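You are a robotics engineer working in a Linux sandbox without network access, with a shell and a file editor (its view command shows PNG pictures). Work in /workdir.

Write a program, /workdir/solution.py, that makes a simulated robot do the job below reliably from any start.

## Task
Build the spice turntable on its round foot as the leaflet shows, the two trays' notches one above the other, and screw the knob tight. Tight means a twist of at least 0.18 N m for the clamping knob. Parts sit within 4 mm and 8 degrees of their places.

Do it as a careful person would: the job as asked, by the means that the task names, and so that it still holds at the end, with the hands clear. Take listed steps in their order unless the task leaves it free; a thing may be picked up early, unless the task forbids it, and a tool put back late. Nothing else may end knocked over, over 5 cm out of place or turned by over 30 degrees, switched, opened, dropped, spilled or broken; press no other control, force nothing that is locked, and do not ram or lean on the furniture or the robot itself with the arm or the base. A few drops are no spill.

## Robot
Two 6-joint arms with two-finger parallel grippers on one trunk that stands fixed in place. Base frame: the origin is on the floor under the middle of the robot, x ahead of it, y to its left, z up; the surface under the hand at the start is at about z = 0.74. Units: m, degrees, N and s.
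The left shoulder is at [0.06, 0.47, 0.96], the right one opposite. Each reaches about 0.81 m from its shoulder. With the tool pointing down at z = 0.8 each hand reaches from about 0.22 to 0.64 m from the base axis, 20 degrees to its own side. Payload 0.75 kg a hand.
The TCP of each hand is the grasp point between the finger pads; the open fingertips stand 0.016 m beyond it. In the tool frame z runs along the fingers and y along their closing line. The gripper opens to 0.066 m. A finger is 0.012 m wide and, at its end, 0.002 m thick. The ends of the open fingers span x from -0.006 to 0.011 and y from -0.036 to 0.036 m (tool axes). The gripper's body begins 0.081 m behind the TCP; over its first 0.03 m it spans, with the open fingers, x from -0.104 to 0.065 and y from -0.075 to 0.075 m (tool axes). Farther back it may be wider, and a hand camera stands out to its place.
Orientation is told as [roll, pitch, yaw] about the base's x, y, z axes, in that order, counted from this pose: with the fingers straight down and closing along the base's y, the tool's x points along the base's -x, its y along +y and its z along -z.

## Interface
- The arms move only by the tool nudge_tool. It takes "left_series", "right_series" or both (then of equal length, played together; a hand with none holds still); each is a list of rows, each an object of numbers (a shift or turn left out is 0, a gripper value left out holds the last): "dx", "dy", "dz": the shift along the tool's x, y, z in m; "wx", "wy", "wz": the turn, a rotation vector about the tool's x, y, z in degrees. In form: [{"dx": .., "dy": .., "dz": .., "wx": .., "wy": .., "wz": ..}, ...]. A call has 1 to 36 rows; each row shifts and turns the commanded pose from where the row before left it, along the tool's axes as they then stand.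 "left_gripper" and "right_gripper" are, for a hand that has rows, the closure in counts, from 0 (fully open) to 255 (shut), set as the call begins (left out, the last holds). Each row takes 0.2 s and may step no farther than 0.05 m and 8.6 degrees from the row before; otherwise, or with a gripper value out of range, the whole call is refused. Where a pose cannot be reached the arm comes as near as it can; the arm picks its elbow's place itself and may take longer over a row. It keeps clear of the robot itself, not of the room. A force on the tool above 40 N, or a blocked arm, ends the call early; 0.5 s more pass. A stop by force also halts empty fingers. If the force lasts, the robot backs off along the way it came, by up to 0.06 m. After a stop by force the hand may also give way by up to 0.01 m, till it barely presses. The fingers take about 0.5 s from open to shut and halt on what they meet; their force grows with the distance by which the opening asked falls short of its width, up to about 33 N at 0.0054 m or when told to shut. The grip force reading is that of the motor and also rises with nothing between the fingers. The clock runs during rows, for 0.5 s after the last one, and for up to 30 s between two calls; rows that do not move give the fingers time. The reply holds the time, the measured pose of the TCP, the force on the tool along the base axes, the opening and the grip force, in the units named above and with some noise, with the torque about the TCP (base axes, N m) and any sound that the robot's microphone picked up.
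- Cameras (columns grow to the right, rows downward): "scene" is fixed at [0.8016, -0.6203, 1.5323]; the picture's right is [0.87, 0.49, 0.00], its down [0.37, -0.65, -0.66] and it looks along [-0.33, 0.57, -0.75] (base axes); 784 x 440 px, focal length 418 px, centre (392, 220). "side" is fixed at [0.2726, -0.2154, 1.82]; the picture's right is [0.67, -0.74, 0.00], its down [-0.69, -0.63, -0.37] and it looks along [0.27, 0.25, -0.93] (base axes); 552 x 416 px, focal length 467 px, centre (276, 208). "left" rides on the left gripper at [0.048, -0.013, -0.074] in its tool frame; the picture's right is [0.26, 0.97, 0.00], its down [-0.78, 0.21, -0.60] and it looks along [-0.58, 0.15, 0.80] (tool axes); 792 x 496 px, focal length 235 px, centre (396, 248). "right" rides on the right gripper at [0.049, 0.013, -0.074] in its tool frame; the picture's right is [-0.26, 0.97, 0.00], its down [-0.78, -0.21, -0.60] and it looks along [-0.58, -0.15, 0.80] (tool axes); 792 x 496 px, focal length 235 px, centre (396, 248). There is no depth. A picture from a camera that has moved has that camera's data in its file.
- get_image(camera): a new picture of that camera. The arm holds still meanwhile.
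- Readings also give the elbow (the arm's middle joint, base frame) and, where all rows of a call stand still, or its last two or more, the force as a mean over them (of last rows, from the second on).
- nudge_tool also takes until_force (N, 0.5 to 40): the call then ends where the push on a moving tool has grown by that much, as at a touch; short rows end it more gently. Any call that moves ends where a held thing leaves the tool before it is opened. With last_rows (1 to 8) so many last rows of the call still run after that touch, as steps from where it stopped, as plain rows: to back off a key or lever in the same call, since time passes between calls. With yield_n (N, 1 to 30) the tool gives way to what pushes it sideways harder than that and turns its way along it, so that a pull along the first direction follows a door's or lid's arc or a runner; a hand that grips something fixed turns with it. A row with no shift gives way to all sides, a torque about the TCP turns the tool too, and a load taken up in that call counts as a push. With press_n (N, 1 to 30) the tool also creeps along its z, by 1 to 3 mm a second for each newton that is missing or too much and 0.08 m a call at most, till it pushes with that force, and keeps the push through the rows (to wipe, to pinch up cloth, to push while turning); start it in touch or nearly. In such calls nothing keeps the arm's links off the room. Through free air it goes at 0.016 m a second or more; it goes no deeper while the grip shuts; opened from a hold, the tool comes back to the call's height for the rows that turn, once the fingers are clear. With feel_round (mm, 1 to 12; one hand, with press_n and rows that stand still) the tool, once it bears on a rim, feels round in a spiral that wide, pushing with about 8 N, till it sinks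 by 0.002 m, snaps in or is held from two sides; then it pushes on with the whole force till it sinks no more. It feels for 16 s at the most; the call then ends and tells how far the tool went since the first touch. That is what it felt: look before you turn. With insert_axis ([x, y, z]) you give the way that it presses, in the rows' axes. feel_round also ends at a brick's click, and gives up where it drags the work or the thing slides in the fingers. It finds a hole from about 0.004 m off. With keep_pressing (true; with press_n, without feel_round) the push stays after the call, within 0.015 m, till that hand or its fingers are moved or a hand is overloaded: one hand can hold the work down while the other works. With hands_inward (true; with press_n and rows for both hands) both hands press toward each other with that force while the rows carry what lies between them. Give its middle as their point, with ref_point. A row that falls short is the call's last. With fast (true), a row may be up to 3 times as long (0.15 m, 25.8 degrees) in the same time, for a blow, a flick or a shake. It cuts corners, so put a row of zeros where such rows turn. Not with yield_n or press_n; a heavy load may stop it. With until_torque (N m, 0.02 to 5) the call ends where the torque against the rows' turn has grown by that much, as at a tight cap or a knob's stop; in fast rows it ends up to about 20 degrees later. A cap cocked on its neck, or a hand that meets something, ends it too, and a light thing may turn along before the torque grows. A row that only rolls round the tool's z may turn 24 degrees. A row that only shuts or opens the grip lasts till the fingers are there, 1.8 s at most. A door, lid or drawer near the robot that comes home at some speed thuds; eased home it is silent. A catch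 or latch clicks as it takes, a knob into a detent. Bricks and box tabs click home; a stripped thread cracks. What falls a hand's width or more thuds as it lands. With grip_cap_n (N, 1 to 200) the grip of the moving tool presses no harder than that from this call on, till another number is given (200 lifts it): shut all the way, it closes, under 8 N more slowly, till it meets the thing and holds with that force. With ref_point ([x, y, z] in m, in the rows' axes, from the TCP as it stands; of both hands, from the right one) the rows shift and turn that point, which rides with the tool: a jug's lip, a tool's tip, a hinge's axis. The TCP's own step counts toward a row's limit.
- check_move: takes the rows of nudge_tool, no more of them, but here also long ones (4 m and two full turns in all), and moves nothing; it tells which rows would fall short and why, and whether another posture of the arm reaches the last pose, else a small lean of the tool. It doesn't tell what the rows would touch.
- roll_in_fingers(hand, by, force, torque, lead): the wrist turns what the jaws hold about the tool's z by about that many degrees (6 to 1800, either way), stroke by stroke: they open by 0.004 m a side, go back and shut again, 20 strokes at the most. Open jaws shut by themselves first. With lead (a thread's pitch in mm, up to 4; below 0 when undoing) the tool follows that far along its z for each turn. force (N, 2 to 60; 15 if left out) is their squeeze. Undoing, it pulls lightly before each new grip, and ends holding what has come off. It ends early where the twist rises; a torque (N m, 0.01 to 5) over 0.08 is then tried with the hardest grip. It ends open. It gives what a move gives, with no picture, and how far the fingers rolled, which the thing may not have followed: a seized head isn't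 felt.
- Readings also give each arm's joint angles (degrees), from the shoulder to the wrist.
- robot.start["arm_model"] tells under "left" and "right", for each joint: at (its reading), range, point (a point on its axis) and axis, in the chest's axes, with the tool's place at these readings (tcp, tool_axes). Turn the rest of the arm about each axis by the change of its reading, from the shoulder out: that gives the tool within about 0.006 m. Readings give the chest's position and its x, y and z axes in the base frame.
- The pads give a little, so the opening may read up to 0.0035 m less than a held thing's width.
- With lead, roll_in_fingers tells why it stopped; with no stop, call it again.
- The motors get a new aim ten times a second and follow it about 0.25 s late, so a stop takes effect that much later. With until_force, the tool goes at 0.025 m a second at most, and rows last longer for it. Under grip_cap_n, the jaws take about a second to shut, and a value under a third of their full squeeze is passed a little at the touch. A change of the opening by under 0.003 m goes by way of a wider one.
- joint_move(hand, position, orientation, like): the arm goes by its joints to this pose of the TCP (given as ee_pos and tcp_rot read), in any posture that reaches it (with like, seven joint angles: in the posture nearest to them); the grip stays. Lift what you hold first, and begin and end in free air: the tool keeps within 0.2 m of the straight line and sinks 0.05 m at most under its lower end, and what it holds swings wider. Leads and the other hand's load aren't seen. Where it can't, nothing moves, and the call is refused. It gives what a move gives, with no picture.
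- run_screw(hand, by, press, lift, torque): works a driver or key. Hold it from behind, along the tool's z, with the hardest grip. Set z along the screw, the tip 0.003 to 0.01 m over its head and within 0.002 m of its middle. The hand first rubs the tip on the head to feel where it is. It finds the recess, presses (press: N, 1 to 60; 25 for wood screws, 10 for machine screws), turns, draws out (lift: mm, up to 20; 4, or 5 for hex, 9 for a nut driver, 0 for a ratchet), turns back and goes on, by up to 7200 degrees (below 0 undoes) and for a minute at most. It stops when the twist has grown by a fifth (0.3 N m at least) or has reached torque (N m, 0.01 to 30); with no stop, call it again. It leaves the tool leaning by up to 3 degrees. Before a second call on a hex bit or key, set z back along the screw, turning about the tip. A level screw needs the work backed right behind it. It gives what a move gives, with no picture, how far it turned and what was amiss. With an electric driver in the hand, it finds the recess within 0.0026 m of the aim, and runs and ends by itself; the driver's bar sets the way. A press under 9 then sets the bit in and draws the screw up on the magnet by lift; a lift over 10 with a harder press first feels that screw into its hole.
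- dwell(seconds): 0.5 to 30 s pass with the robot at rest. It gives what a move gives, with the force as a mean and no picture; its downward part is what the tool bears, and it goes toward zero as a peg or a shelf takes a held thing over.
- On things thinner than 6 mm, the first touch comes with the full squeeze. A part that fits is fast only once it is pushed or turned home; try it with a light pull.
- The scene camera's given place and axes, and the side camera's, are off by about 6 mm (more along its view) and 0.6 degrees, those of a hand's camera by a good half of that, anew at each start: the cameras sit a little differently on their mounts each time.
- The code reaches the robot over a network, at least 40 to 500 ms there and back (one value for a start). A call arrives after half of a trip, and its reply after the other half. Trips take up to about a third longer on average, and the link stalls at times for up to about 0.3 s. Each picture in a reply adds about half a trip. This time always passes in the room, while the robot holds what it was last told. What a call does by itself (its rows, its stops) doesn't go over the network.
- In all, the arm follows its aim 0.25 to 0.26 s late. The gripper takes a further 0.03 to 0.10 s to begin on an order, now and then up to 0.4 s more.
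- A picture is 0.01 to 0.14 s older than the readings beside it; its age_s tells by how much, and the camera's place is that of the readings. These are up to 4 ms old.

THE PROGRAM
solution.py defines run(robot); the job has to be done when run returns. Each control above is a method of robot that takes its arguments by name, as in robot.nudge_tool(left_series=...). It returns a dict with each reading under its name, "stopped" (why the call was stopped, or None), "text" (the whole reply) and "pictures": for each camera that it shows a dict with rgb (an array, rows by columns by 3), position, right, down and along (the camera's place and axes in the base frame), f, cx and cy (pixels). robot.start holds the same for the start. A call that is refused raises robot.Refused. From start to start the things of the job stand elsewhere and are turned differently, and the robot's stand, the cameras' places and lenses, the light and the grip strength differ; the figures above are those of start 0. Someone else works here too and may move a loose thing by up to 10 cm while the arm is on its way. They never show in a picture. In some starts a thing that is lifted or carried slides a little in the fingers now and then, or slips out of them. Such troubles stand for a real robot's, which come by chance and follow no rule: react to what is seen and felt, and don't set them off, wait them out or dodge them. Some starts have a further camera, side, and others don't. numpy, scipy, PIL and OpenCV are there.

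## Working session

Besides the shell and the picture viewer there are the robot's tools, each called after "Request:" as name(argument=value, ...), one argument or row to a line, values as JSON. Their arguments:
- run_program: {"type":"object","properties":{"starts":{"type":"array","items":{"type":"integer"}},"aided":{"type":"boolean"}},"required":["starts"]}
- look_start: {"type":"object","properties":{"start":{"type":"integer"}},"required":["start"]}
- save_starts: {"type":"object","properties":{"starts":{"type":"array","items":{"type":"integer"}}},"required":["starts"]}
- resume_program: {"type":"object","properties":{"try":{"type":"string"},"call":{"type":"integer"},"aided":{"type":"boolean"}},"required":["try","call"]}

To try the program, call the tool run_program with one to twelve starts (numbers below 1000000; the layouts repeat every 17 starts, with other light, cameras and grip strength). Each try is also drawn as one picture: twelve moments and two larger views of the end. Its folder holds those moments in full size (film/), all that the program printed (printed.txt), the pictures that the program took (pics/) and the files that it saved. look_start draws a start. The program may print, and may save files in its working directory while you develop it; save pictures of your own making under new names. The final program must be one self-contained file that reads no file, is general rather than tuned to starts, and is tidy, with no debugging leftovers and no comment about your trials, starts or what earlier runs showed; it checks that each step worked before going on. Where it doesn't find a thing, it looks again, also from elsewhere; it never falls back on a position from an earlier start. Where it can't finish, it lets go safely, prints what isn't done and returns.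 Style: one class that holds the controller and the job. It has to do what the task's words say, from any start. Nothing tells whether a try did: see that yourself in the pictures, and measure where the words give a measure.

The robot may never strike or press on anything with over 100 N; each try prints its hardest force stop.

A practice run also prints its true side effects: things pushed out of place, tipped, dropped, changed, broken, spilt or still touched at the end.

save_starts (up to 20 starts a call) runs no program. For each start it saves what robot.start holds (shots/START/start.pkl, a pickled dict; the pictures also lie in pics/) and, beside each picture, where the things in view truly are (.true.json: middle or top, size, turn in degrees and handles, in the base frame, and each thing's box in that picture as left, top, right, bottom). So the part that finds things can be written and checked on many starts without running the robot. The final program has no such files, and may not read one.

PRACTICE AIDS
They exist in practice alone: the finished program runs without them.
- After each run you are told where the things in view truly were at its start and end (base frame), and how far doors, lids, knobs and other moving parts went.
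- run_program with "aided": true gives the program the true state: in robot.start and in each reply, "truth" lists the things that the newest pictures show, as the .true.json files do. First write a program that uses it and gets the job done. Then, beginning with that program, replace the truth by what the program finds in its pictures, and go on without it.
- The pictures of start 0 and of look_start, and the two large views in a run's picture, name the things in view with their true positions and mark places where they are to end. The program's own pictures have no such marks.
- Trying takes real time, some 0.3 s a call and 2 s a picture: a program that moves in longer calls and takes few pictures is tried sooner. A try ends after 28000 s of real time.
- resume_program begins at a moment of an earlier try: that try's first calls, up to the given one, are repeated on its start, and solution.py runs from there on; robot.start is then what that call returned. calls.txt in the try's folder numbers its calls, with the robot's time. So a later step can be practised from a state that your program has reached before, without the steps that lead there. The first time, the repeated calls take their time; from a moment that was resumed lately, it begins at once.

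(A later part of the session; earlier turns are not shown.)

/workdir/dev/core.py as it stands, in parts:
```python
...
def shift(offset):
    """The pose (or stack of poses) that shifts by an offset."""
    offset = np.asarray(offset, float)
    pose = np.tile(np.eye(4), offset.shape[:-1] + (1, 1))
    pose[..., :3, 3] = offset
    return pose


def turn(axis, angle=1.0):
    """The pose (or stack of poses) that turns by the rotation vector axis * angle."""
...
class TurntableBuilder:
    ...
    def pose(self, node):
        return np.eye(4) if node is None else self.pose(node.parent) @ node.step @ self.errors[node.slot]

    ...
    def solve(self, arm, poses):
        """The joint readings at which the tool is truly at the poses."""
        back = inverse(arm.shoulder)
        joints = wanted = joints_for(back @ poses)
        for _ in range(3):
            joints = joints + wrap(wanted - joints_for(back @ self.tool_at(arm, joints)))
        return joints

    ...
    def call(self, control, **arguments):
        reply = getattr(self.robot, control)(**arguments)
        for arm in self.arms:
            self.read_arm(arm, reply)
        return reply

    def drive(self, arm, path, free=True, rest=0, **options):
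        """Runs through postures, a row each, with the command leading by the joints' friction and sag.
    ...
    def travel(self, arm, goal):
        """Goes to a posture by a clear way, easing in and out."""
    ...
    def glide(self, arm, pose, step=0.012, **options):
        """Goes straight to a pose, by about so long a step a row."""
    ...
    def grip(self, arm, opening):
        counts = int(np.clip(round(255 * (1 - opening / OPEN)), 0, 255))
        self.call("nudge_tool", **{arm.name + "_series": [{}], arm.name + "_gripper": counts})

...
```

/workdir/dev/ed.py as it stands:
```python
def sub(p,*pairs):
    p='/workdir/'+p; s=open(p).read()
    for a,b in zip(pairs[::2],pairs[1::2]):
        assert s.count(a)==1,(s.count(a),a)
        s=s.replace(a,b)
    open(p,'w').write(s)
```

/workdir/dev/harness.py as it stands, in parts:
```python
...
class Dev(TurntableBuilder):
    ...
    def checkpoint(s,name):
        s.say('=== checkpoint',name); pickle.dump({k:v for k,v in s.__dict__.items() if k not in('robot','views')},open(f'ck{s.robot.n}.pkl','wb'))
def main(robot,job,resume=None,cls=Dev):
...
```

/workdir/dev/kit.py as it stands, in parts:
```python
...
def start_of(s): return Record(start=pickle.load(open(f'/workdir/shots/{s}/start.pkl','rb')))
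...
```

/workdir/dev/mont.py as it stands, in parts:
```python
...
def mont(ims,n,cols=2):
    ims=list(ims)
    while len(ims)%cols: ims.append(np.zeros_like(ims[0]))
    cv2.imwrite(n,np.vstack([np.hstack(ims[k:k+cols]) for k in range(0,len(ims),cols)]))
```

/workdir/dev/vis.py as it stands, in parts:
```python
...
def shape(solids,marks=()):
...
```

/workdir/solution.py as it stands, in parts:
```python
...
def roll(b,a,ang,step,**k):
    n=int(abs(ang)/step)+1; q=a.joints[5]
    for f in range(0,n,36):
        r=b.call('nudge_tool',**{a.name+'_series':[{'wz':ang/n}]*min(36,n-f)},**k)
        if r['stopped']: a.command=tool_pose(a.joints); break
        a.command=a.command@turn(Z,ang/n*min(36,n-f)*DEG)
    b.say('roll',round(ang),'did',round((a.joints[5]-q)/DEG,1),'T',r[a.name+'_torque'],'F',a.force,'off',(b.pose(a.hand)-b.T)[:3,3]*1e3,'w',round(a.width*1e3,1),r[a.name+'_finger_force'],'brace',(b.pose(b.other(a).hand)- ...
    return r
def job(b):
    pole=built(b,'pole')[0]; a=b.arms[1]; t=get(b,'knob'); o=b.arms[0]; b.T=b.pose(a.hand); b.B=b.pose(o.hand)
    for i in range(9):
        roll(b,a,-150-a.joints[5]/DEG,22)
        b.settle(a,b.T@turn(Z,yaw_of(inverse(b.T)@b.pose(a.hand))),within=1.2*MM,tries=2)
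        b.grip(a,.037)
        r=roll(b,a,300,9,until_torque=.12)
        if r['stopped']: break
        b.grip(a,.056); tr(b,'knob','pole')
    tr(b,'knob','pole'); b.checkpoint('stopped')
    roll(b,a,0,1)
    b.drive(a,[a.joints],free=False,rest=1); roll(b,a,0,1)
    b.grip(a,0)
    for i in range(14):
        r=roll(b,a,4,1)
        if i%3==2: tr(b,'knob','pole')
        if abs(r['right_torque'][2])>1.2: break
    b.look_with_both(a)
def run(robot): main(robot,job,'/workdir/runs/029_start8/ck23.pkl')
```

```bash
cd /workdir && W=400 ./o
```

```text
[1 777s] roll -154 did -153.0 T [-0.04, -0.03, -0.01] F [1.4 1.9 0.7] off [0.22 -1.57 -0.36] w 57.6 0.1 brace [-0.21 0.01 0.41] [2.8 -2.1 -0.8]
[4 788s] roll 300 did 299.4 T [0.09, -0.18, 0.06] F [0.1 -1.5 -0.2] off [0.81 1.35 -1.07] w 41.0 25.3 brace [-0.47 -0.27 1.85] [2.8 -1.8 -0.2]
TRUTH [('pole', [0.311, -0.015, 0.877], 32.0, 0), ('knob', [0.311, -0.014, 0.997], -150.0, 0)]
[7 793s] roll -301 did -300.1 T [-0.06, 0.0, 0.01] F [2.2 2.5 1.9] off [0.5 2.63 0.38] w 55.8 0.1 brace [-0.57 -0.25 2.36] [1.2 -0.1 0.1]
[10 804s] roll 300 did 299.3 T [0.01, 0.06, 0.02] F [1.5 3.8 -0.1] off [-1.35 -0.86 -0.54] w 41.0 25.4 brace [-0.79 -0.22 3.18] [1.4 -1. 0.2]
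TRUTH [('pole', [0.311, -0.015, 0.877], 31.0, 0), ('knob', [0.311, -0.015, 0.996], -89.0, 0)]
[13 809s] roll -300 did -299.9 T [-0.04, -0.01, -0.01] F [0.6 0.5 -0.7] off [-0.96 -1.99 1.17] w 55.8 0.0 brace [-0.81 -0.21 3.49] [1.3 -1.3 0.]
[17 822s] roll 300 did 299.4 T [-0.1, 0.01, 0.04] F [1.4 1. 3.6] off [1.61 1.24 1.4] w 41.0 25.2 brace [-0.56 -0.27 4.53] [0.7 -0.6 0.3]
TRUTH [('pole', [0.312, -0.015, 0.877], 31.0, 0), ('knob', [0.311, -0.015, 0.994], -29.0, 0)]
[20 826s] roll -300 did -299.4 T [-0.03, 0.0, 0.01] F [-0.6 -0.7 0.2] off [1.2 1.12 1.89] w 55.8 0.0 brace [-0.67 -0.26 4.84] [0.6 -0.6 -0.8]
[24 837s] roll 300 did 299.4 T [0.17, -0.23, 0.06] F [-0.7 -0.9 -1.7] off [-0.06 1.13 2.34] w 41.0 25.5 brace [-0.69 -0.13 5.25] [0.9 -0.5 -0.2]
TRUTH [('pole', [0.311, -0.014, 0.877], 31.0, 0), ('knob', [0.31, -0.014, 0.993], 31.0, 0)]
[27 841s] roll -301 did -300.4 T [0.01, 0.0, -0.05] F [1.9 3.2 -0.1] off [-0.96 2.5 5.99] w 55.8 0.0 brace [-0.7 -0.12 5.46] [1. -0.8 0.5]
[31 852s] roll 300 did 299.5 T [0.14, -0.1, 0.07] F [-1.8 -1.5 -0.3] off [0.32 -0.35 -1.64] w 41.0 25.3 brace [-0.72 -0.1 5.67] [1. -0.7 0.3]
TRUTH [('pole', [0.311, -0.014, 0.877], 31.0, 0), ('knob', [0.311, -0.014, 0.992], 92.0, 0)]
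[34 856s] roll -300 did -299.9 T [0.04, 0.01, -0.01] F [-1.7 -1. -0.2] off [-0.3 -1.05 -4.55] w 55.8 0.0 brace [-0.64 -0.19 5.68] [1.1 0.1 0.6]
[38 866s] roll 300 did 299.5 T [0.14, -0.19, 0.07] F [-2.3 -3.4 -3.2] off [-0.66 -0.07 0.96] w 41.0 25.8 brace [-0.65 -0.17 5.89] [1.1 -0.4 0.5]
TRUTH [('pole', [0.311, -0.015, 0.877], 31.0, 0), ('knob', [0.311, -0.015, 0.991], 153.0, 0)]
[41 871s] roll -300 did -299.7 T [-0.02, 0.01, -0.04] F [1.3 2.2 -0.1] off [-0.07 2.01 4.91] w 55.8 0.1 brace [-0.64 -0.16 5.99] [0.4 -0.5 0.5]
 !! 45 nudge_tool stopped in row 23 (right hand): the torque grew by the amount asked; the commanded pose is now the measured one []
[45 882s] roll 300 did 197.7 T [-0.25, -0.05, -0.08] F [0.4 1.1 1.] off [2.19 1.07 -0.25] w 41.0 25.2 brace [-0.19 0.16 6.1] [0. 0.4 0.]
TRUTH [('pole', [0.313, -0.014, 0.877], 34.0, 1), ('knob', [0.314, -0.013, 0.99], -45.0, 1)]
[46 882s] === checkpoint stopped
[47 883s] roll 0 did -0.2 T [-0.21, 0.0, -0.08] F [1.1 0.9 2.6] off [2.18 1.07 -0.25] w 41.0 25.8 brace [-0.17 0.17 6.1] [-0.2 0. -0.5]
[48 884s] r 1 by [-0. -0. -0.] err [-2.2 -2.1 0.4] 1.3 F [-2.3 -3.3 -10.5] w 41.0
[49 884s] roll 0 did -0.0 T [0.08, -0.03, 0.04] F [-2.6 -2.4 -8.8] off [0.1 -1.05 0.17] w 41.0 25.2 brace [-0.27 0.17 6.2] [0.1 0.7 -0.1]
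[51 887s] roll 4 did 3.7 T [-0.33, 0.07, 0.25] F [-0.2 2.9 -2.7] off [-0.19 0.13 0.16] w 40.8 32.9 brace [0.23 0.69 6.4] [1.5 0.6 -1.]
[52 888s] roll 4 did 3.9 T [-0.24, 0.08, 0.25] F [1.2 3.9 -2.7] off [-0.97 0.21 0.26] w 40.8 31.8 brace [0.61 1. 6.41] [-0.1 -1. -1.1]
[53 890s] roll 4 did 3.9 T [-0.3, 0.12, 0.22] F [0. 3.2 -1.6] off [-1.45 0.59 0.16] w 40.8 32.6 brace [1.03 1.22 6.3] [0.4 0.7 -1.4]
TRUTH [('pole', [0.311, -0.014, 0.877], 30.0, 0), ('knob', [0.31, -0.014, 0.99], -56.0, 0)]
[55 892s] roll 4 did 4.2 T [0.11, 0.09, 0.23] F [-3. -0.8 -8.6] off [-2.03 0.76 0.17] w 40.8 32.3 brace [1.32 1.33 6.41] [-1.2 0.1 0.3]
[56 894s] roll 4 did 4.2 T [0.01, 0.06, 0.24] F [-1.1 2. -6.1] off [-2.82 1.13 0.16] w 40.8 32.4 brace [1.61 1.35 6.62] [-0.4 -0.6 -1.]
[57 895s] roll 4 did 3.7 T [0.19, -0.09, 0.23] F [-4.4 -2.9 -10.2] off [-3.6 1.01 0.37] w 40.8 32.2 brace [1.22 0.94 6.63] [0.1 -0.3 -0.7]
TRUTH [('pole', [0.31, -0.014, 0.877], 28.0, 1), ('knob', [0.308, -0.014, 0.99], -68.0, 1)]
[59 897s] roll 4 did 4.1 T [0.1, 0.01, 0.28] F [-2.4 1. -7.6] off [-3.89 1.48 0.37] w 40.8 32.1 brace [1.21 0.84 6.73] [-0.5 -1. -1.]
[60 898s] roll 4 did 3.9 T [0.08, 0.05, 0.29] F [-2.2 1.3 -9.2] off [-3.98 2.06 0.49] w 40.8 33.1 brace [1.21 0.85 6.73] [1.2 -0.2 -0.3]
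[61 900s] roll 4 did 4.0 T [0.05, 0.03, 0.3] F [-0.7 2.9 -6.4] off [-4.48 2.43 0.47] w 40.8 32.6 brace [1.2 0.65 6.84] [1.3 -0.6 -0.2]
TRUTH [('pole', [0.309, -0.014, 0.877], 28.0, 1), ('knob', [0.307, -0.013, 0.99], -80.0, 1)]
[63 902s] roll 4 did 4.0 T [0.05, 0.04, 0.3] F [-2.7 1.8 -7.1] off [-4.67 2.8 0.36] w 40.8 32.7 brace [1.2 0.55 6.85] [1. 0.5 0.1]
[64 904s] roll 4 did 3.6 T [0.14, -0.09, 0.27] F [-2. 1. -6.9] off [-4.77 3.08 0.34] w 40.8 32.9 brace [1.2 0.56 6.85] [-0.2 -0.7 0.8]
[65 905s] roll 4 did 4.3 T [-0.09, 0.11, 0.35] F [0. 5.5 -3.4] off [-4.97 3.54 0.53] w 40.8 32.7 brace [1.29 0.56 6.85] [1.1 0.2 0.5]
TRUTH [('pole', [0.309, -0.013, 0.877], 27.0, 2), ('knob', [0.307, -0.012, 0.99], -92.0, 2)]
[67 907s] roll 4 did 3.9 T [0.01, 0.02, 0.31] F [-1.5 3.7 -5.1] off [-5.27 3.12 0.65] w 40.8 33.1 brace [0.99 0.26 7.06] [0.8 -0.9 -1.4]
[68 908s] roll 4 did 3.7 T [0.15, -0.16, 0.32] F [-1.2 2.1 -6.8] off [-5.38 3.39 0.63] w 40.8 33.1 brace [0.99 0.16 7.06] [0.9 -1.8 -1.3]
[69 908s] look right tray+38 knob22 divi+33 divi+9 coll+38 
[70 908s] look left tray+58 tray+63 divi+73 knob3 coll+64 supp+73 pole+11 tube+72 divi+0 
real 378 cpu 3
```

```bash
cd /workdir; python3 - <<'EOF'
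import sys; sys.path.insert(0,'dev')
from ed import sub
sub('solution.py',"""        r=roll(b,a,300,9,until_torque=.12)
        if r['stopped']: break
        b.grip(a,.056); tr(b,'knob','pole')
    tr(b,'knob','pole'); b.checkpoint('stopped')
    roll(b,a,0,1)
    b.drive(a,[a.joints],free=False,rest=1); roll(b,a,0,1)
    b.grip(a,0)
    for i in range(14):
        r=roll(b,a,4,1)
        if i%3==2: tr(b,'knob','pole')
        if abs(r['right_torque'][2])>1.2: break
""","""        if i<6: r=roll(b,a,300,22)
        else:
            b.grip(a,0)
            for j in range(15):
                r=roll(b,a,20,11)
                if j%3==2: tr(b,'knob','pole')
                if r['right_torque'][2]>.85: break
            if r['right_torque'][2]>.85: break
        b.grip(a,.056)
    tr(b,'knob','pole'); b.grip(a,.056); tr(b,'knob','pole','foot')
""")
EOF
```

```text
(no output)
```

Request:
resume_program(
  try="029_start8",
  call=587,
  aided=true,
)

```text
start 8: the program ran to its end; ended at 891 s after 86 calls; force stops 0; side effects: sc tray2 is still touched; sc knob is still touched; picture: runs/031_start8/film.png
truly, at the start (base frame, m): turntable foot middle [0.398, 0.026, 0.763], turned 14.0 degrees; ball bearing middle [0.431, 0.18, 0.76], turned -3.0 degrees; turntable pole middle [0.622, 0.055, 0.855], turned 35.0 degrees; tray support middle [0.375, 0.282, 0.753], turned 79.0 degrees; tray divider middle [0.48, 0.355, 0.771], turned 0.0 degrees; tray divider middle [0.48, 0.41, 0.771], turned 0.0 degrees; turntable tray middle [0.645, 0.33, 0.765], turned -90.0 degrees; spacer tube middle [0.502, 0.206, 0.782], turned -177.0 degrees; tray support middle [0.536, -0.132, 0.765], turned 118.0 degrees; tray divider middle [0.48,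 -0.335, 0.771], turned 0.0 degrees; tray divider middle [0.48, -0.39, 0.771], turned 0.0 degrees; turntable tray middle [0.694, -0.339, 0.765], turned -178.0 degrees; top collar middle [0.65, -0.134, 0.76], turned 25.0 degrees; clamping knob middle [0.387, -0.154, 0.752], turned 118.0 degrees; parts board middle [0.595, 0.295, 0.754], turned -90.0 degrees; parts board middle [0.595, -0.275, 0.764], turned -90.0 degrees
truly, at the end (base frame, m): turntable foot middle [0.304, -0.014, 0.766], turned 20.0 degrees; turntable pole middle [0.311, -0.032, 0.881], turned 29.0 degrees; tray divider middle [0.282, 0.021, 0.865], turned -61.0 degrees; tray divider middle [0.285, 0.001, 0.973], turned -57.0 degrees; turntable tray middle [0.309, -0.026, 0.846], turned 28.0 degrees; spacer tube middle [0.311, -0.033, 0.886], turned -152.0 degrees; tray support middle [0.314, -0.039, 0.928], turned -149.0 degrees; tray divider middle [0.269, -0.077, 0.961], turned 33.0 degrees; turntable tray middle [0.316, -0.044, 0.954], turned 33.0 degrees; top collar middle [0.317, -0.047, 0.972], turned 30.0 degrees; clamping knob middle [0.318, -0.05, 0.992], turned -139.0 degrees; parts board middle [0.595, 0.295, 0.754], turned -90.0 degrees; parts board middle [0.595, -0.275, 0.764], turned -90.0 degrees
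```

```bash
cd /workdir; W=150 ./o
```

```text
[1 777s] roll -154 did -153.0 T [-0.04, -0.03, -0.01] F [1.4 1.9 0.7] off [0.22 -1.57 -0.36] w 57.6 0.1 brace [-0.21 0.01 0.41] [2.8 -2.1 -0.8]
[4 783s] roll 300 did 300.0 T [-0.12, 0.05, 0.05] F [1.6 1.9 4.2] off [1. 1.35 -1.18] w 41.0 25.6 brace [-0.34 -0.16 1.23] [3.2 -2. -0.3]
[6 787s] roll -301 did -300.5 T [0.0, 0.0, 0.01] F [1.1 1.9 0.4] off [0.7 1.93 0.18] w 55.8 0.1 brace [-0.46 -0.15 1.75] [3.2 -0.5 -0.2]
[9 792s] roll 300 did 299.6 T [0.1, -0.05, 0.06] F [-0.1 0.5 0.6] off [-2.35 -0.36 -0.93] w 40.8 25.4 brace [-0.58 -0.03 2.16] [1.3 -1.3 -1.2]
[11 797s] roll -301 did -300.0 T [0.05, -0.01, -0.03] F [0.5 1.6 -0.5] off [-2.16 -0.48 0.68] w 55.8 0.0 brace [-0.73 -0.22 2.58] [1.8 -1.2 -0.2]
[15 804s] roll 300 did 299.7 T [-0.11, -0.02, 0.05] F [-0.7 0.5 0.] off [2.11 0.73 1.99] w 40.6 20.0 brace [-0.64 -0.08 3.1] [1.9 -1.3 0.1]
[17 808s] roll -301 did -299.5 T [0.05, 0.01, -0.06] F [-1.4 -3.4 -0.4] off [2.2 0.32 2.02] w 55.7 0.1 brace [-0.65 -0.16 3.51] [1.9 -0.9 0.3]
[20 813s] roll 300 did 299.6 T [0.12, -0.27, 0.05] F [0.4 0.8 0.9] off [-0.29 0.66 -2.95] w 41.0 25.8 brace [-0.87 -0.05 4.02] [0.9 -0.8 -0.2]
[22 818s] roll -301 did -300.3 T [0.04, 0.01, -0.01] F [-1.2 -1.1 -1.] off [-1.79 -0.85 -4.6] w 55.8 0.0 brace [-0.88 -0.04 4.22] [0.6 -0.8 -0.8]
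[25 824s] roll 300 did 299.8 T [0.06, -0.01, 0.03] F [-0.7 1.1 -1.1] off [0.72 -0.97 0.65] w 40.6 19.5 brace [-0.71 -0.02 4.64] [0.6 -0.5 0.2]
[27 828s] roll -301 did -300.2 T [-0.06, 0.01, -0.06] F [1.9 4.2 1.3] off [1.61 1.01 4.16] w 55.7 0.1 brace [-0.72 -0.01 4.85] [1.2 -1.8 0.4]
[31 834s] roll 300 did 299.5 T [-0.15, -0.02, 0.07] F [0.9 -0.9 2.] off [0.31 1.75 -0.24] w 41.0 25.9 brace [-0.83 0.01 5.06] [1.4 -0.7 -0.1]
[33 839s] roll -301 did -300.5 T [-0.01, 0.01, -0.04] F [-0.3 -0.8 0.2] off [-0.19 1.84 -0.64] w 55.8 0.1 brace [-0.97 -0.09 5.37] [0.3 0.2 -0.3]
[38 844s] roll 20 did 19.6 T [-0.08, 0.11, 0.03] F [1.9 4.8 0.2] off [-0.21 -0.26 -3.43] w 40.8 32.8 brace [-0.86 -0.06 5.58] [0.9 -1.1 -0.7]
[39 845s] roll 20 did 19.7 T [-0.1, 0.12, 0.08] F [2.8 5.8 1.5] off [-0.48 -0.35 -3.45] w 40.8 32.7 brace [-0.87 -0.06 5.58] [0.9 -1.2 0.]
[40 846s] roll 20 did 20.1 T [0.04, -0.03, 0.07] F [0.5 3.5 -0.4] off [-0.6 -0.11 -3.57] w 40.8 32.4 brace [-0.87 -0.06 5.58] [-0.3 -0.1 0.2]
TRUTH [('pole', [0.311, -0.015, 0.877], 31.0, 0), ('knob', [0.31, -0.014, 0.99], 90.0, 0)]
[42 847s] roll 20 did 20.2 T [0.12, -0.09, 0.06] F [0.9 2.8 0.3] off [-0.88 0.03 -3.56] w 40.8 32.9 brace [-0.87 -0.05 5.58] [1.4 -0.4 0.]
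[43 848s] roll 20 did 19.7 T [0.14, -0.19, 0.08] F [0.7 3.8 0.2] off [-0.82 0.35 -3.66] w 40.8 32.9 brace [-0.88 -0.05 5.69] [0.4 -1.4 -0.3]
[44 849s] roll 20 did 20.0 T [-0.12, -0.15, 0.04] F [0.7 0.5 0.5] off [-0.9 -1.56 -3.53] w 40.8 32.8 brace [-0.88 -0.05 5.69] [0.9 -0.3 0.2]
TRUTH [('pole', [0.311, -0.015, 0.877], 31.0, 0), ('knob', [0.31, -0.016, 0.99], 30.0, 0)]
[46 851s] roll 20 did 20.2 T [-0.16, 0.02, 0.13] F [-0.4 2. 0.2] off [-1.17 -1.31 -3.54] w 40.8 32.7 brace [-0.88 -0.04 5.69] [0.4 -0.4 0.]
[47 852s] roll 20 did 19.7 T [0.16, -0.06, 0.13] F [-2.2 -0.8 -2.] off [-1.53 -0.6 -3.54] w 40.8 33.1 brace [-0.79 -0.04 5.8] [0.8 -0.9 -0.8]
[48 853s] roll 20 did 20.1 T [0.09, 0.03, 0.14] F [-1.2 1.6 -0.4] off [-2.19 0.25 -3.65] w 40.8 33.1 brace [-0.79 -0.04 5.8] [1.7 -1.7 -0.7]
TRUTH [('pole', [0.31, -0.015, 0.877], 30.0, 1), ('knob', [0.309, -0.015, 0.99], -30.0, 1)]
[50 854s] roll 20 did 19.5 T [-0.03, -0.07, 0.18] F [2.2 4.5 -0.3] off [-2.39 1.07 -4.07] w 40.8 33.0 brace [-0.58 -0.12 5.8] [2.2 0.4 -1.]
[51 855s] roll 20 did 20.0 T [0.39, -0.14, 0.27] F [-1.9 0.4 -1.2] off [-2.81 0.95 -4.07] w 40.8 32.8 brace [-0.58 -0.12 5.8] [0.4 -2. 0.2]
[52 856s] roll 20 did 20.0 T [0.34, -0.15, 0.32] F [-0.3 1.1 -0.4] off [-3.37 1.32 -3.76] w 40.8 32.9 brace [-0.46 -0.21 5.81] [2. -1.8 -0.4]
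TRUTH [('pole', [0.31, -0.014, 0.877], 29.0, 1), ('knob', [0.307, -0.013, 0.99], -89.0, 1)]
[54 857s] roll 20 did 19.9 T [0.01, -0.1, 0.37] F [0.2 3.1 0.3] off [-3.99 2.08 -3.36] w 40.8 32.7 brace [-0.4 -0.41 5.92] [1.8 -1.9 0.3]
[55 858s] roll 20 did 20.0 T [0.22, -0.34, 0.47] F [-1.4 2.9 -0.4] off [-4.34 2.36 -3.26] w 40.8 32.8 brace [-0.28 -0.59 6.03] [1.2 -3.1 -1.1]
[56 859s] roll 20 did 20.2 T [0.18, -0.23, 0.37] F [-2.2 1.3 -0.7] off [-5.44 2.06 -3.13] w 41.0 32.6 brace [-0.16 -0.87 6.34] [2.3 -2.7 -0.5]
TRUTH [('pole', [0.309, -0.013, 0.877], 27.0, 2), ('knob', [0.305, -0.011, 0.99], -141.0, 2)]
[59 864s] roll -300 did -299.7 T [0.0, 0.03, -0.01] F [0.3 -0.1 -1.] off [-0.28 -2.07 -1.73] w 55.8 0.1 brace [-0.6 -0.39 6.43] [-0.6 -0.4 0.1]
[63 868s] roll 20 did 18.6 T [0.02, -0.13, 0.61] F [-1.9 -0.2 -0.5] off [-6.34 4.9 1.69] w 40.2 32.7 brace [-0.64 -1.25 7.16] [2.8 -4.4 1.2]
[64 870s] roll 20 did 21.3 T [-0.25, -0.02, 0.06] F [1.6 -0.3 -0.1] off [2.81 -0.18 2.38] w 28.2 32.3 brace [-1.72 -1. 6.63] [0.1 -0.2 0.4]
 !! 65 nudge_tool stopped in row 2 (right hand): the held thing left the tool; the commanded pose is now the measured one []
[65 871s] roll 20 did 19.8 T [0.04, -0.05, -0.04] F [0.6 2.2 0.5] off [6.66 -2.04 3.38] w 0.0 25.2 brace [-2.01 -1.11 6.63] [0.9 -0.8 0.2]
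TRUTH [('pole', [0.304, -0.011, 0.878], 24.0, 5), ('knob', [0.296, -0.007, 0.99], -144.0, 5)]
[67 872s] roll 20 did 19.5 T [0.01, 0.01, 0.0] F [1.1 0.5 0.9] off [7.88 -2.7 3.31] w 0.0 24.9 brace [-2.01 -1.1 6.63] [1.8 -0.6 0.3]
[68 873s] roll 20 did 19.8 T [-0.01, 0.0, 0.06] F [1.9 1.7 2.] off [8.34 -2.58 3.3] w 0.0 25.1 brace [-2.01 -1.1 6.63] [0.4 -1.8 0.3]
[69 874s] roll 20 did 20.1 T [0.02, 0.01, 0.04] F [-0.5 -3.2 -0.6] off [7.96 -3.38 3.34] w 0.0 24.7 brace [-2.02 -1.1 6.63] [0.1 0. -0.8]
TRUTH [('pole', [0.305, -0.01, 0.878], 25.0, 5), ('knob', [0.298, -0.004, 0.99], -143.0, 5)]
[71 876s] roll 20 did 20.0 T [0.0, 0.04, 0.05] F [0.3 0.6 1.1] off [7.89 -3.04 3.42] w 0.0 24.9 brace [-2.02 -1.1 6.53] [0.3 -1.4 -0.6]
[72 876s] roll 20 did 20.1 T [0.02, 0.0, 0.02] F [0. -1.5 -1.] off [7.93 -3.23 3.42] w 0.0 25.0 brace [-2.14 -1.11 6.53] [0.6 -1.2 -0.3]
[73 878s] roll 20 did 20.0 T [-0.04, 0.03, 0.03] F [-0.5 -3.1 1.5] off [8.66 -4.18 3.64] w 0.0 25.3 brace [-2.14 -1.1 6.53] [0.6 -1.6 0.3]
TRUTH [('pole', [0.305, -0.009, 0.878], 25.0, 5), ('knob', [0.299, -0.004, 0.99], -143.0, 5)]
[75 879s] roll 20 did 19.8 T [0.02, -0.06, 0.05] F [-0.8 -4.5 -1.2] off [9.27 -5.47 3.56] w 0.0 24.8 brace [-2.14 -1.1 6.53] [0.9 -1.5 -0.7]
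[76 880s] roll 20 did 20.1 T [-0.03, 0.08, 0.07] F [2.6 -0.9 3.] off [11.23 -5.39 3.54] w 0.0 24.7 brace [-2.15 -1.1 6.53] [1.2 -0.3 0.2]
[77 881s] roll 20 did 19.8 T [-0.09, 0.04, 0.03] F [1.4 -2.1 3.] off [11.35 -6.33 3.85] w 0.0 25.0 brace [-2.15 -1.1 6.53] [1.2 -0.3 -0.9]
TRUTH [('pole', [0.308, -0.006, 0.878], 26.0, 5), ('knob', [0.304, 0.004, 0.99], -141.0, 5)]
[79 882s] roll 20 did 20.2 T [-0.05, 0.04, 0.04] F [0.6 -2.1 0.8] off [11.33 -6.77 3.94] w 0.0 24.8 brace [-2.13 -1.09 6.53] [-0.1 -0.8 -0.2]
[80 883s] roll 20 did 19.9 T [0.01, -0.02, 0.06] F [0.3 -2.9 1.9] off [11.36 -6.7 3.94] w 0.0 25.0 brace [-2.13 -1.09 6.53] [1.3 -0.7 0.]
[81 884s] roll 20 did 20.2 T [-0.08, 0.04, 0.06] F [0.6 -2.5 -0.3] off [10.86 -7.29 3.86] w 0.0 24.6 brace [-2.14 -1.09 6.53] [0.1 -0.3 1.]
TRUTH [('pole', [0.311, -0.004, 0.878], 28.0, 6), ('knob', [0.311, 0.007, 0.99], -139.0, 6)]
[84 888s] roll -300 did -299.3 T [0.05, 0.04, -0.16] F [-5.6 2.3 0.8] off [-15.85 9.37 8.39] w 55.0 0.0 brace [9.03 7.94 4.05] [4.2 2.6 -1.7]
Traceback (most recent call last):
 File "/workdir/dev/harness.py", line 38, in main
 job(b)
 ~~~^^^
 File "solution.py", line 15, in job
 b.settle(a,b.T@turn(Z,yaw_of(inverse(b.T)@b.pose(a.hand))),within=1.2*MM,tries=2)
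 ~~~~~~~~^^^^^^^^^^^^^^^^^^^^^^^^^^^^^^^^^^^^^^^^^^^^^^^^^^^^^^^^^^^^^^^^^^^^^^^^^
 File "/workdir/dev/core.py", line 1000, in settle
 raise RuntimeError(f"the {arm.name} hand has met something")
RuntimeError: the right hand has met something
real 272 cpu 2
```

```bash
cd /workdir
cat dev/mont.py; cat tools_truth.py; python3 - <<'EOF'
import sys; sys.path.insert(0,'dev')
from kit import *
ims=[]
for s in range(20):
    p=start_of(s).start['pictures']; print(s,[(n,v['rgb'].shape[:2],round(v['f']),np.round(v['position'],2).tolist()) for n,v in p.items() if n in('scene','side')])
    if s<12: ims.append(cv2.resize(p['scene']['rgb'][...,::-1],(600,337),interpolation=cv2.INTER_AREA))
mont(ims,'v/m.jpg',3)
EOF
```

```text
import cv2,numpy as np,pickle,sys
def mont(ims,n,cols=2):
    ims=list(ims)
    while len(ims)%cols: ims.append(np.zeros_like(ims[0]))
    cv2.imwrite(n,np.vstack([np.hstack(ims[k:k+cols]) for k in range(0,len(ims),cols)]))
import json,glob,pickle
def truth(s):
    out=[]
    for f in sorted(glob.glob(f'/workdir/shots/{s}/pics/*.true.json')):
        for t in json.load(open(f))['things']:
            if not any(o['name']==t['name'] and o['centre']==t['centre'] for o in out): out.append(t)
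    return out
if __name__=='__main__':
  for s in range(20):
    st=pickle.load(open(f'shots/{s}/start.pkl','rb'))
    print('==',s,list(st['pictures']),[st['pictures'][c]['rgb'].shape[:2] for c in st['pictures']],[st['pictures'][c]['f'] for c in st['pictures']],st['pictures']['scene']['position'],st['chest position'],st['arm_model']['left']['point'][1],st['left_ee_pos'],st['right_ee_pos'])
    print('; '.join(f"{t['name'].split()[-1]} {t['centre']} {t['yaw']:.0f}"+(f" T{t['tilt']}" if t['tilt'] else '') for t in sorted(truth(s),key=lambda t:t['name'])))
0 [('scene', (440, 784), 418, [0.8, -0.62, 1.53]), ('side', (416, 552), 467, [0.27, -0.22, 1.82])]
1 [('scene', (440, 784), 565, [0.81, -1.04, 1.8]), ('side', (416, 552), 484, [0.17, 0.14, 1.94])]
2 [('scene', (440, 784), 408, [0.22, -0.59, 1.63]), ('side', (416, 552), 533, [0.81, -0.87, 1.88])]
3 [('scene', (440, 784), 540, [0.77, -0.81, 1.98]), ('side', (416, 552), 439, [0.21, -0.55, 1.71])]
4 [('scene', (440, 784), 604, [0.76, -1.03, 1.62]), ('side', (416, 552), 384, [0.17, -0.48, 1.67])]
5 [('scene', (440, 784), 438, [0.26, -0.48, 1.69]), ('side', (416, 552), 572, [0.5, -0.97, 2.29])]
6 [('scene', (440, 784), 385, [0.78, -0.7, 1.62]), ('side', (416, 552), 572, [0.13, 0.09, 2.3])]
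7 [('scene', (440, 784), 604, [0.07, -0.71, 2.07]), ('side', (416, 552), 518, [0.73, -0.95, 1.93])]
8 [('scene', (440, 784), 604, [0.6, -1.08, 1.77]), ('side', (416, 552), 424, [0.31, 0.34, 1.88])]
9 [('scene', (440, 784), 397, [0.7, -0.68, 1.64]), ('side', (416, 552), 450, [0.11, -0.6, 1.66])]
10 [('scene', (440, 784), 429, [0.78, -0.67, 1.47]), ('side', (416, 552), 426, [0.16, -0.59, 1.62])]
11 [('scene', (440, 784), 460, [0.21, -0.56, 1.65]), ('side', (416, 552), 548, [0.87, -0.93, 1.79])]
12 [('scene', (440, 784), 604, [0.02, -0.57, 2.0]), ('side', (416, 552), 393, [0.56, -0.5, 1.72])]
13 [('scene', (440, 784), 395, [0.84, -0.65, 1.67]), ('side', (416, 552), 572, [-0.13, -0.74, 1.92])]
14 [('scene', (440, 784), 435, [0.88, -0.65, 1.46]), ('side', (416, 552), 377, [0.28, -0.25, 1.81])]
15 [('scene', (440, 784), 538, [0.06, -0.63, 2.01]), ('side', (416, 552), 364, [0.81, -0.35, 1.73])]
16 [('scene', (440, 784), 387, [0.81, -0.79, 1.57]), ('side', (416, 552), 428, [0.24, -0.13, 1.95])]
17 [('scene', (440, 784), 448, [0.82, -0.72, 1.39]), ('side', (416, 552), 525, [0.25, -0.12, 1.84])]
18 [('scene', (440, 784), 513, [0.17, -0.58, 1.76]), ('side', (416, 552), 498, [0.75, -0.81, 2.04])]
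19 [('scene', (440, 784), 429, [0.72, -0.76, 1.5]), ('side', (416, 552), 483, [0.37, -0.0, 1.89])]
```

View /workdir/v/m.jpg

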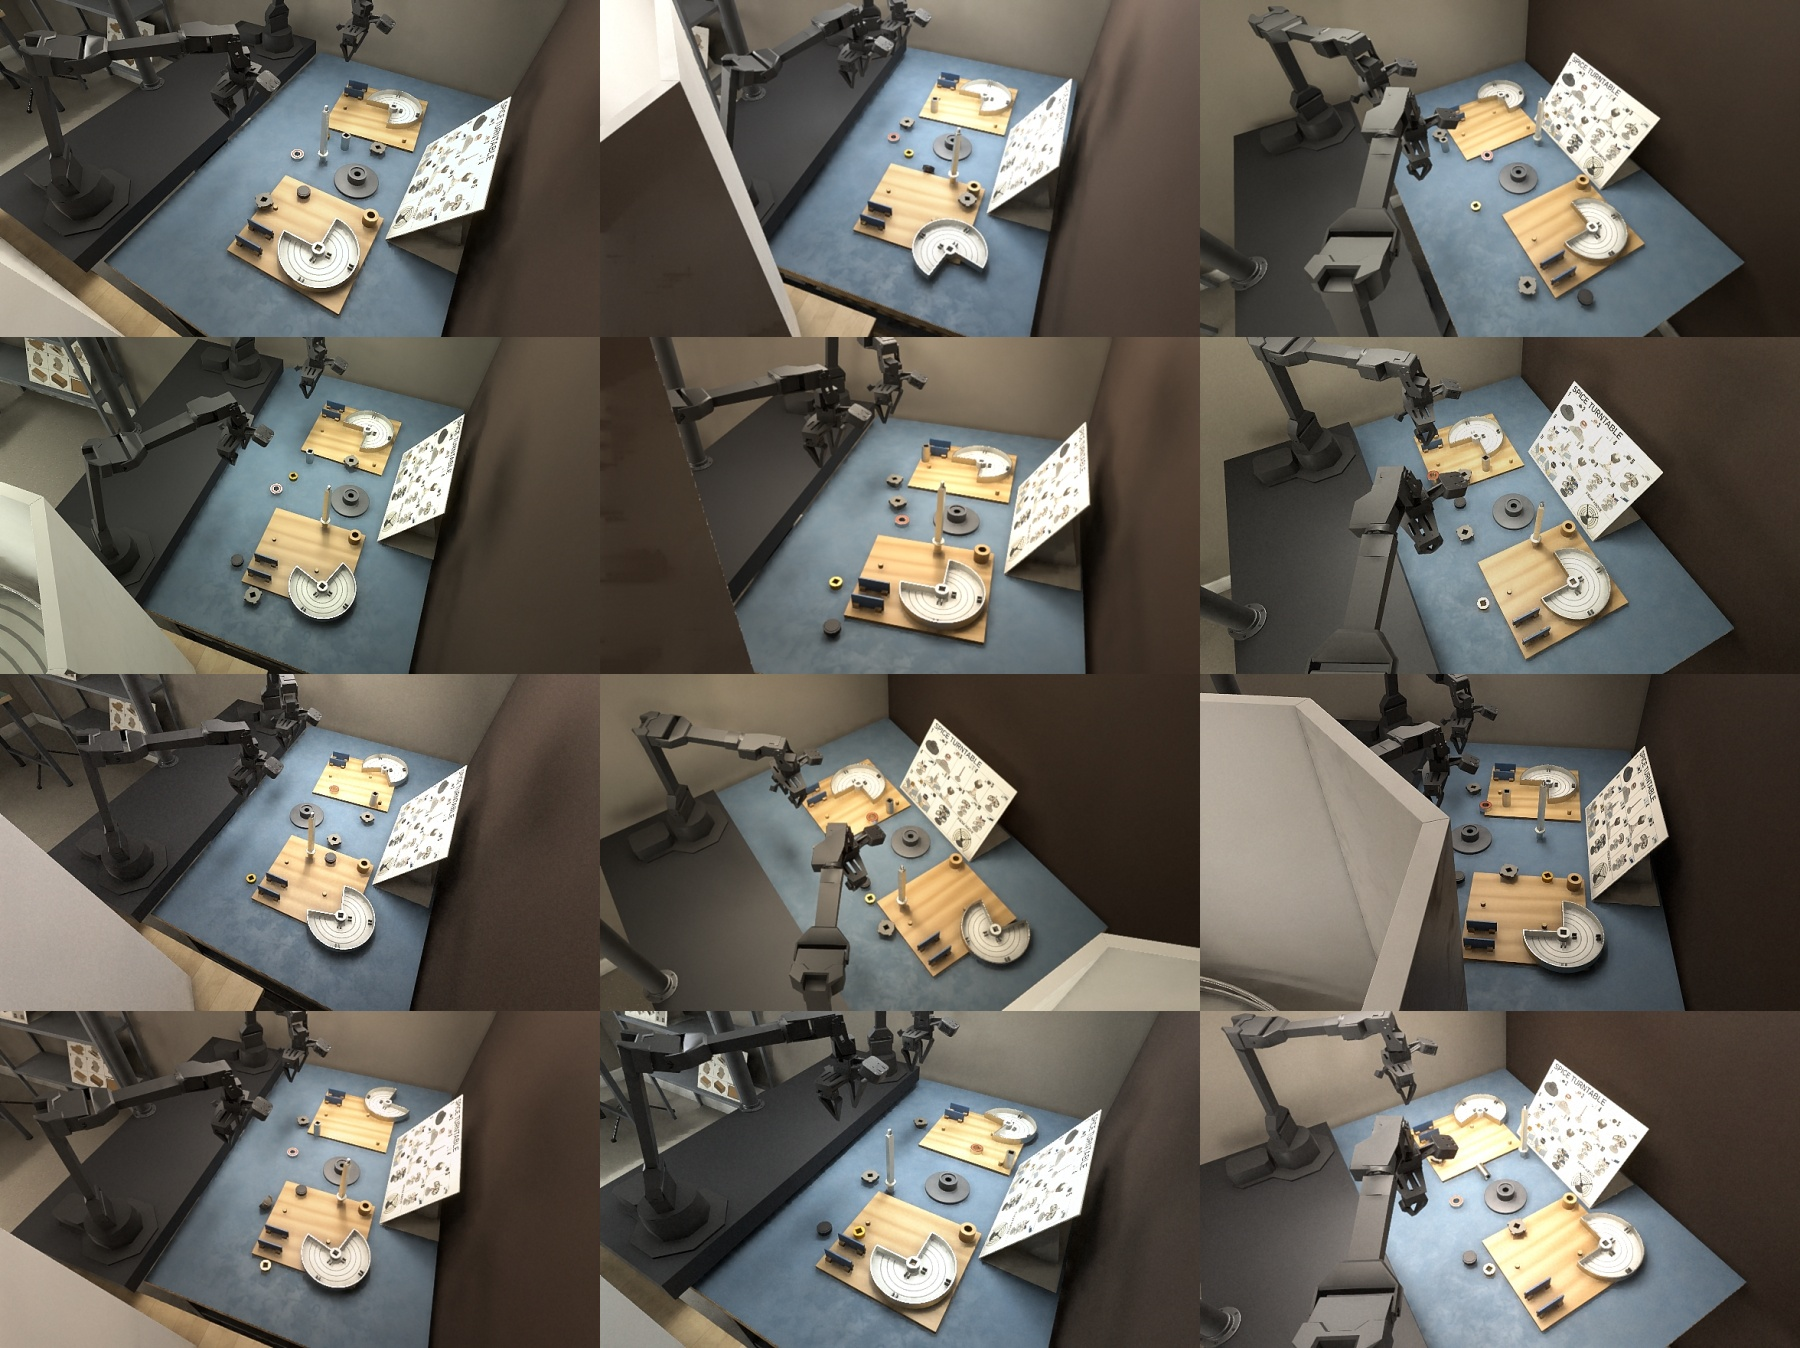

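```bash
cd /workdir && cat > solution.py <<'EOF'
import sys;sys.path.insert(0,'/workdir/dev')
from steps import *
def job(b):
    for a in b.arms: b.glide(a,shift((1.05-b.pose(a.hand)[2,3])*Z)@b.pose(a.hand))
    P=lambda a,x,y,l:b.solve(a,shift((x,y*a.side,1.045))@turn(Z,(y-.47)*a.side)@turn(Y,-l*DEG)@POINTING_DOWN)
    for a in b.arms: b.travel(a,P(a,.34,.40,0))
    for a in b.arms:
        for p in ((.31,.12,0),(.48,.12,20),(.55,.37,15),(.34,.40,0)):
            b.travel(a,P(a,*p)); b.call('get_image',camera=a.name) if 0 else b.robot.get_image(camera=a.name); print(np.round(a.joints/DEG))
    for n in b.cameras:
        if n in('scene','side'): b.robot.get_image(camera=n)
def run(robot): main(robot,job)
EOF
```

```text
(no output)
```

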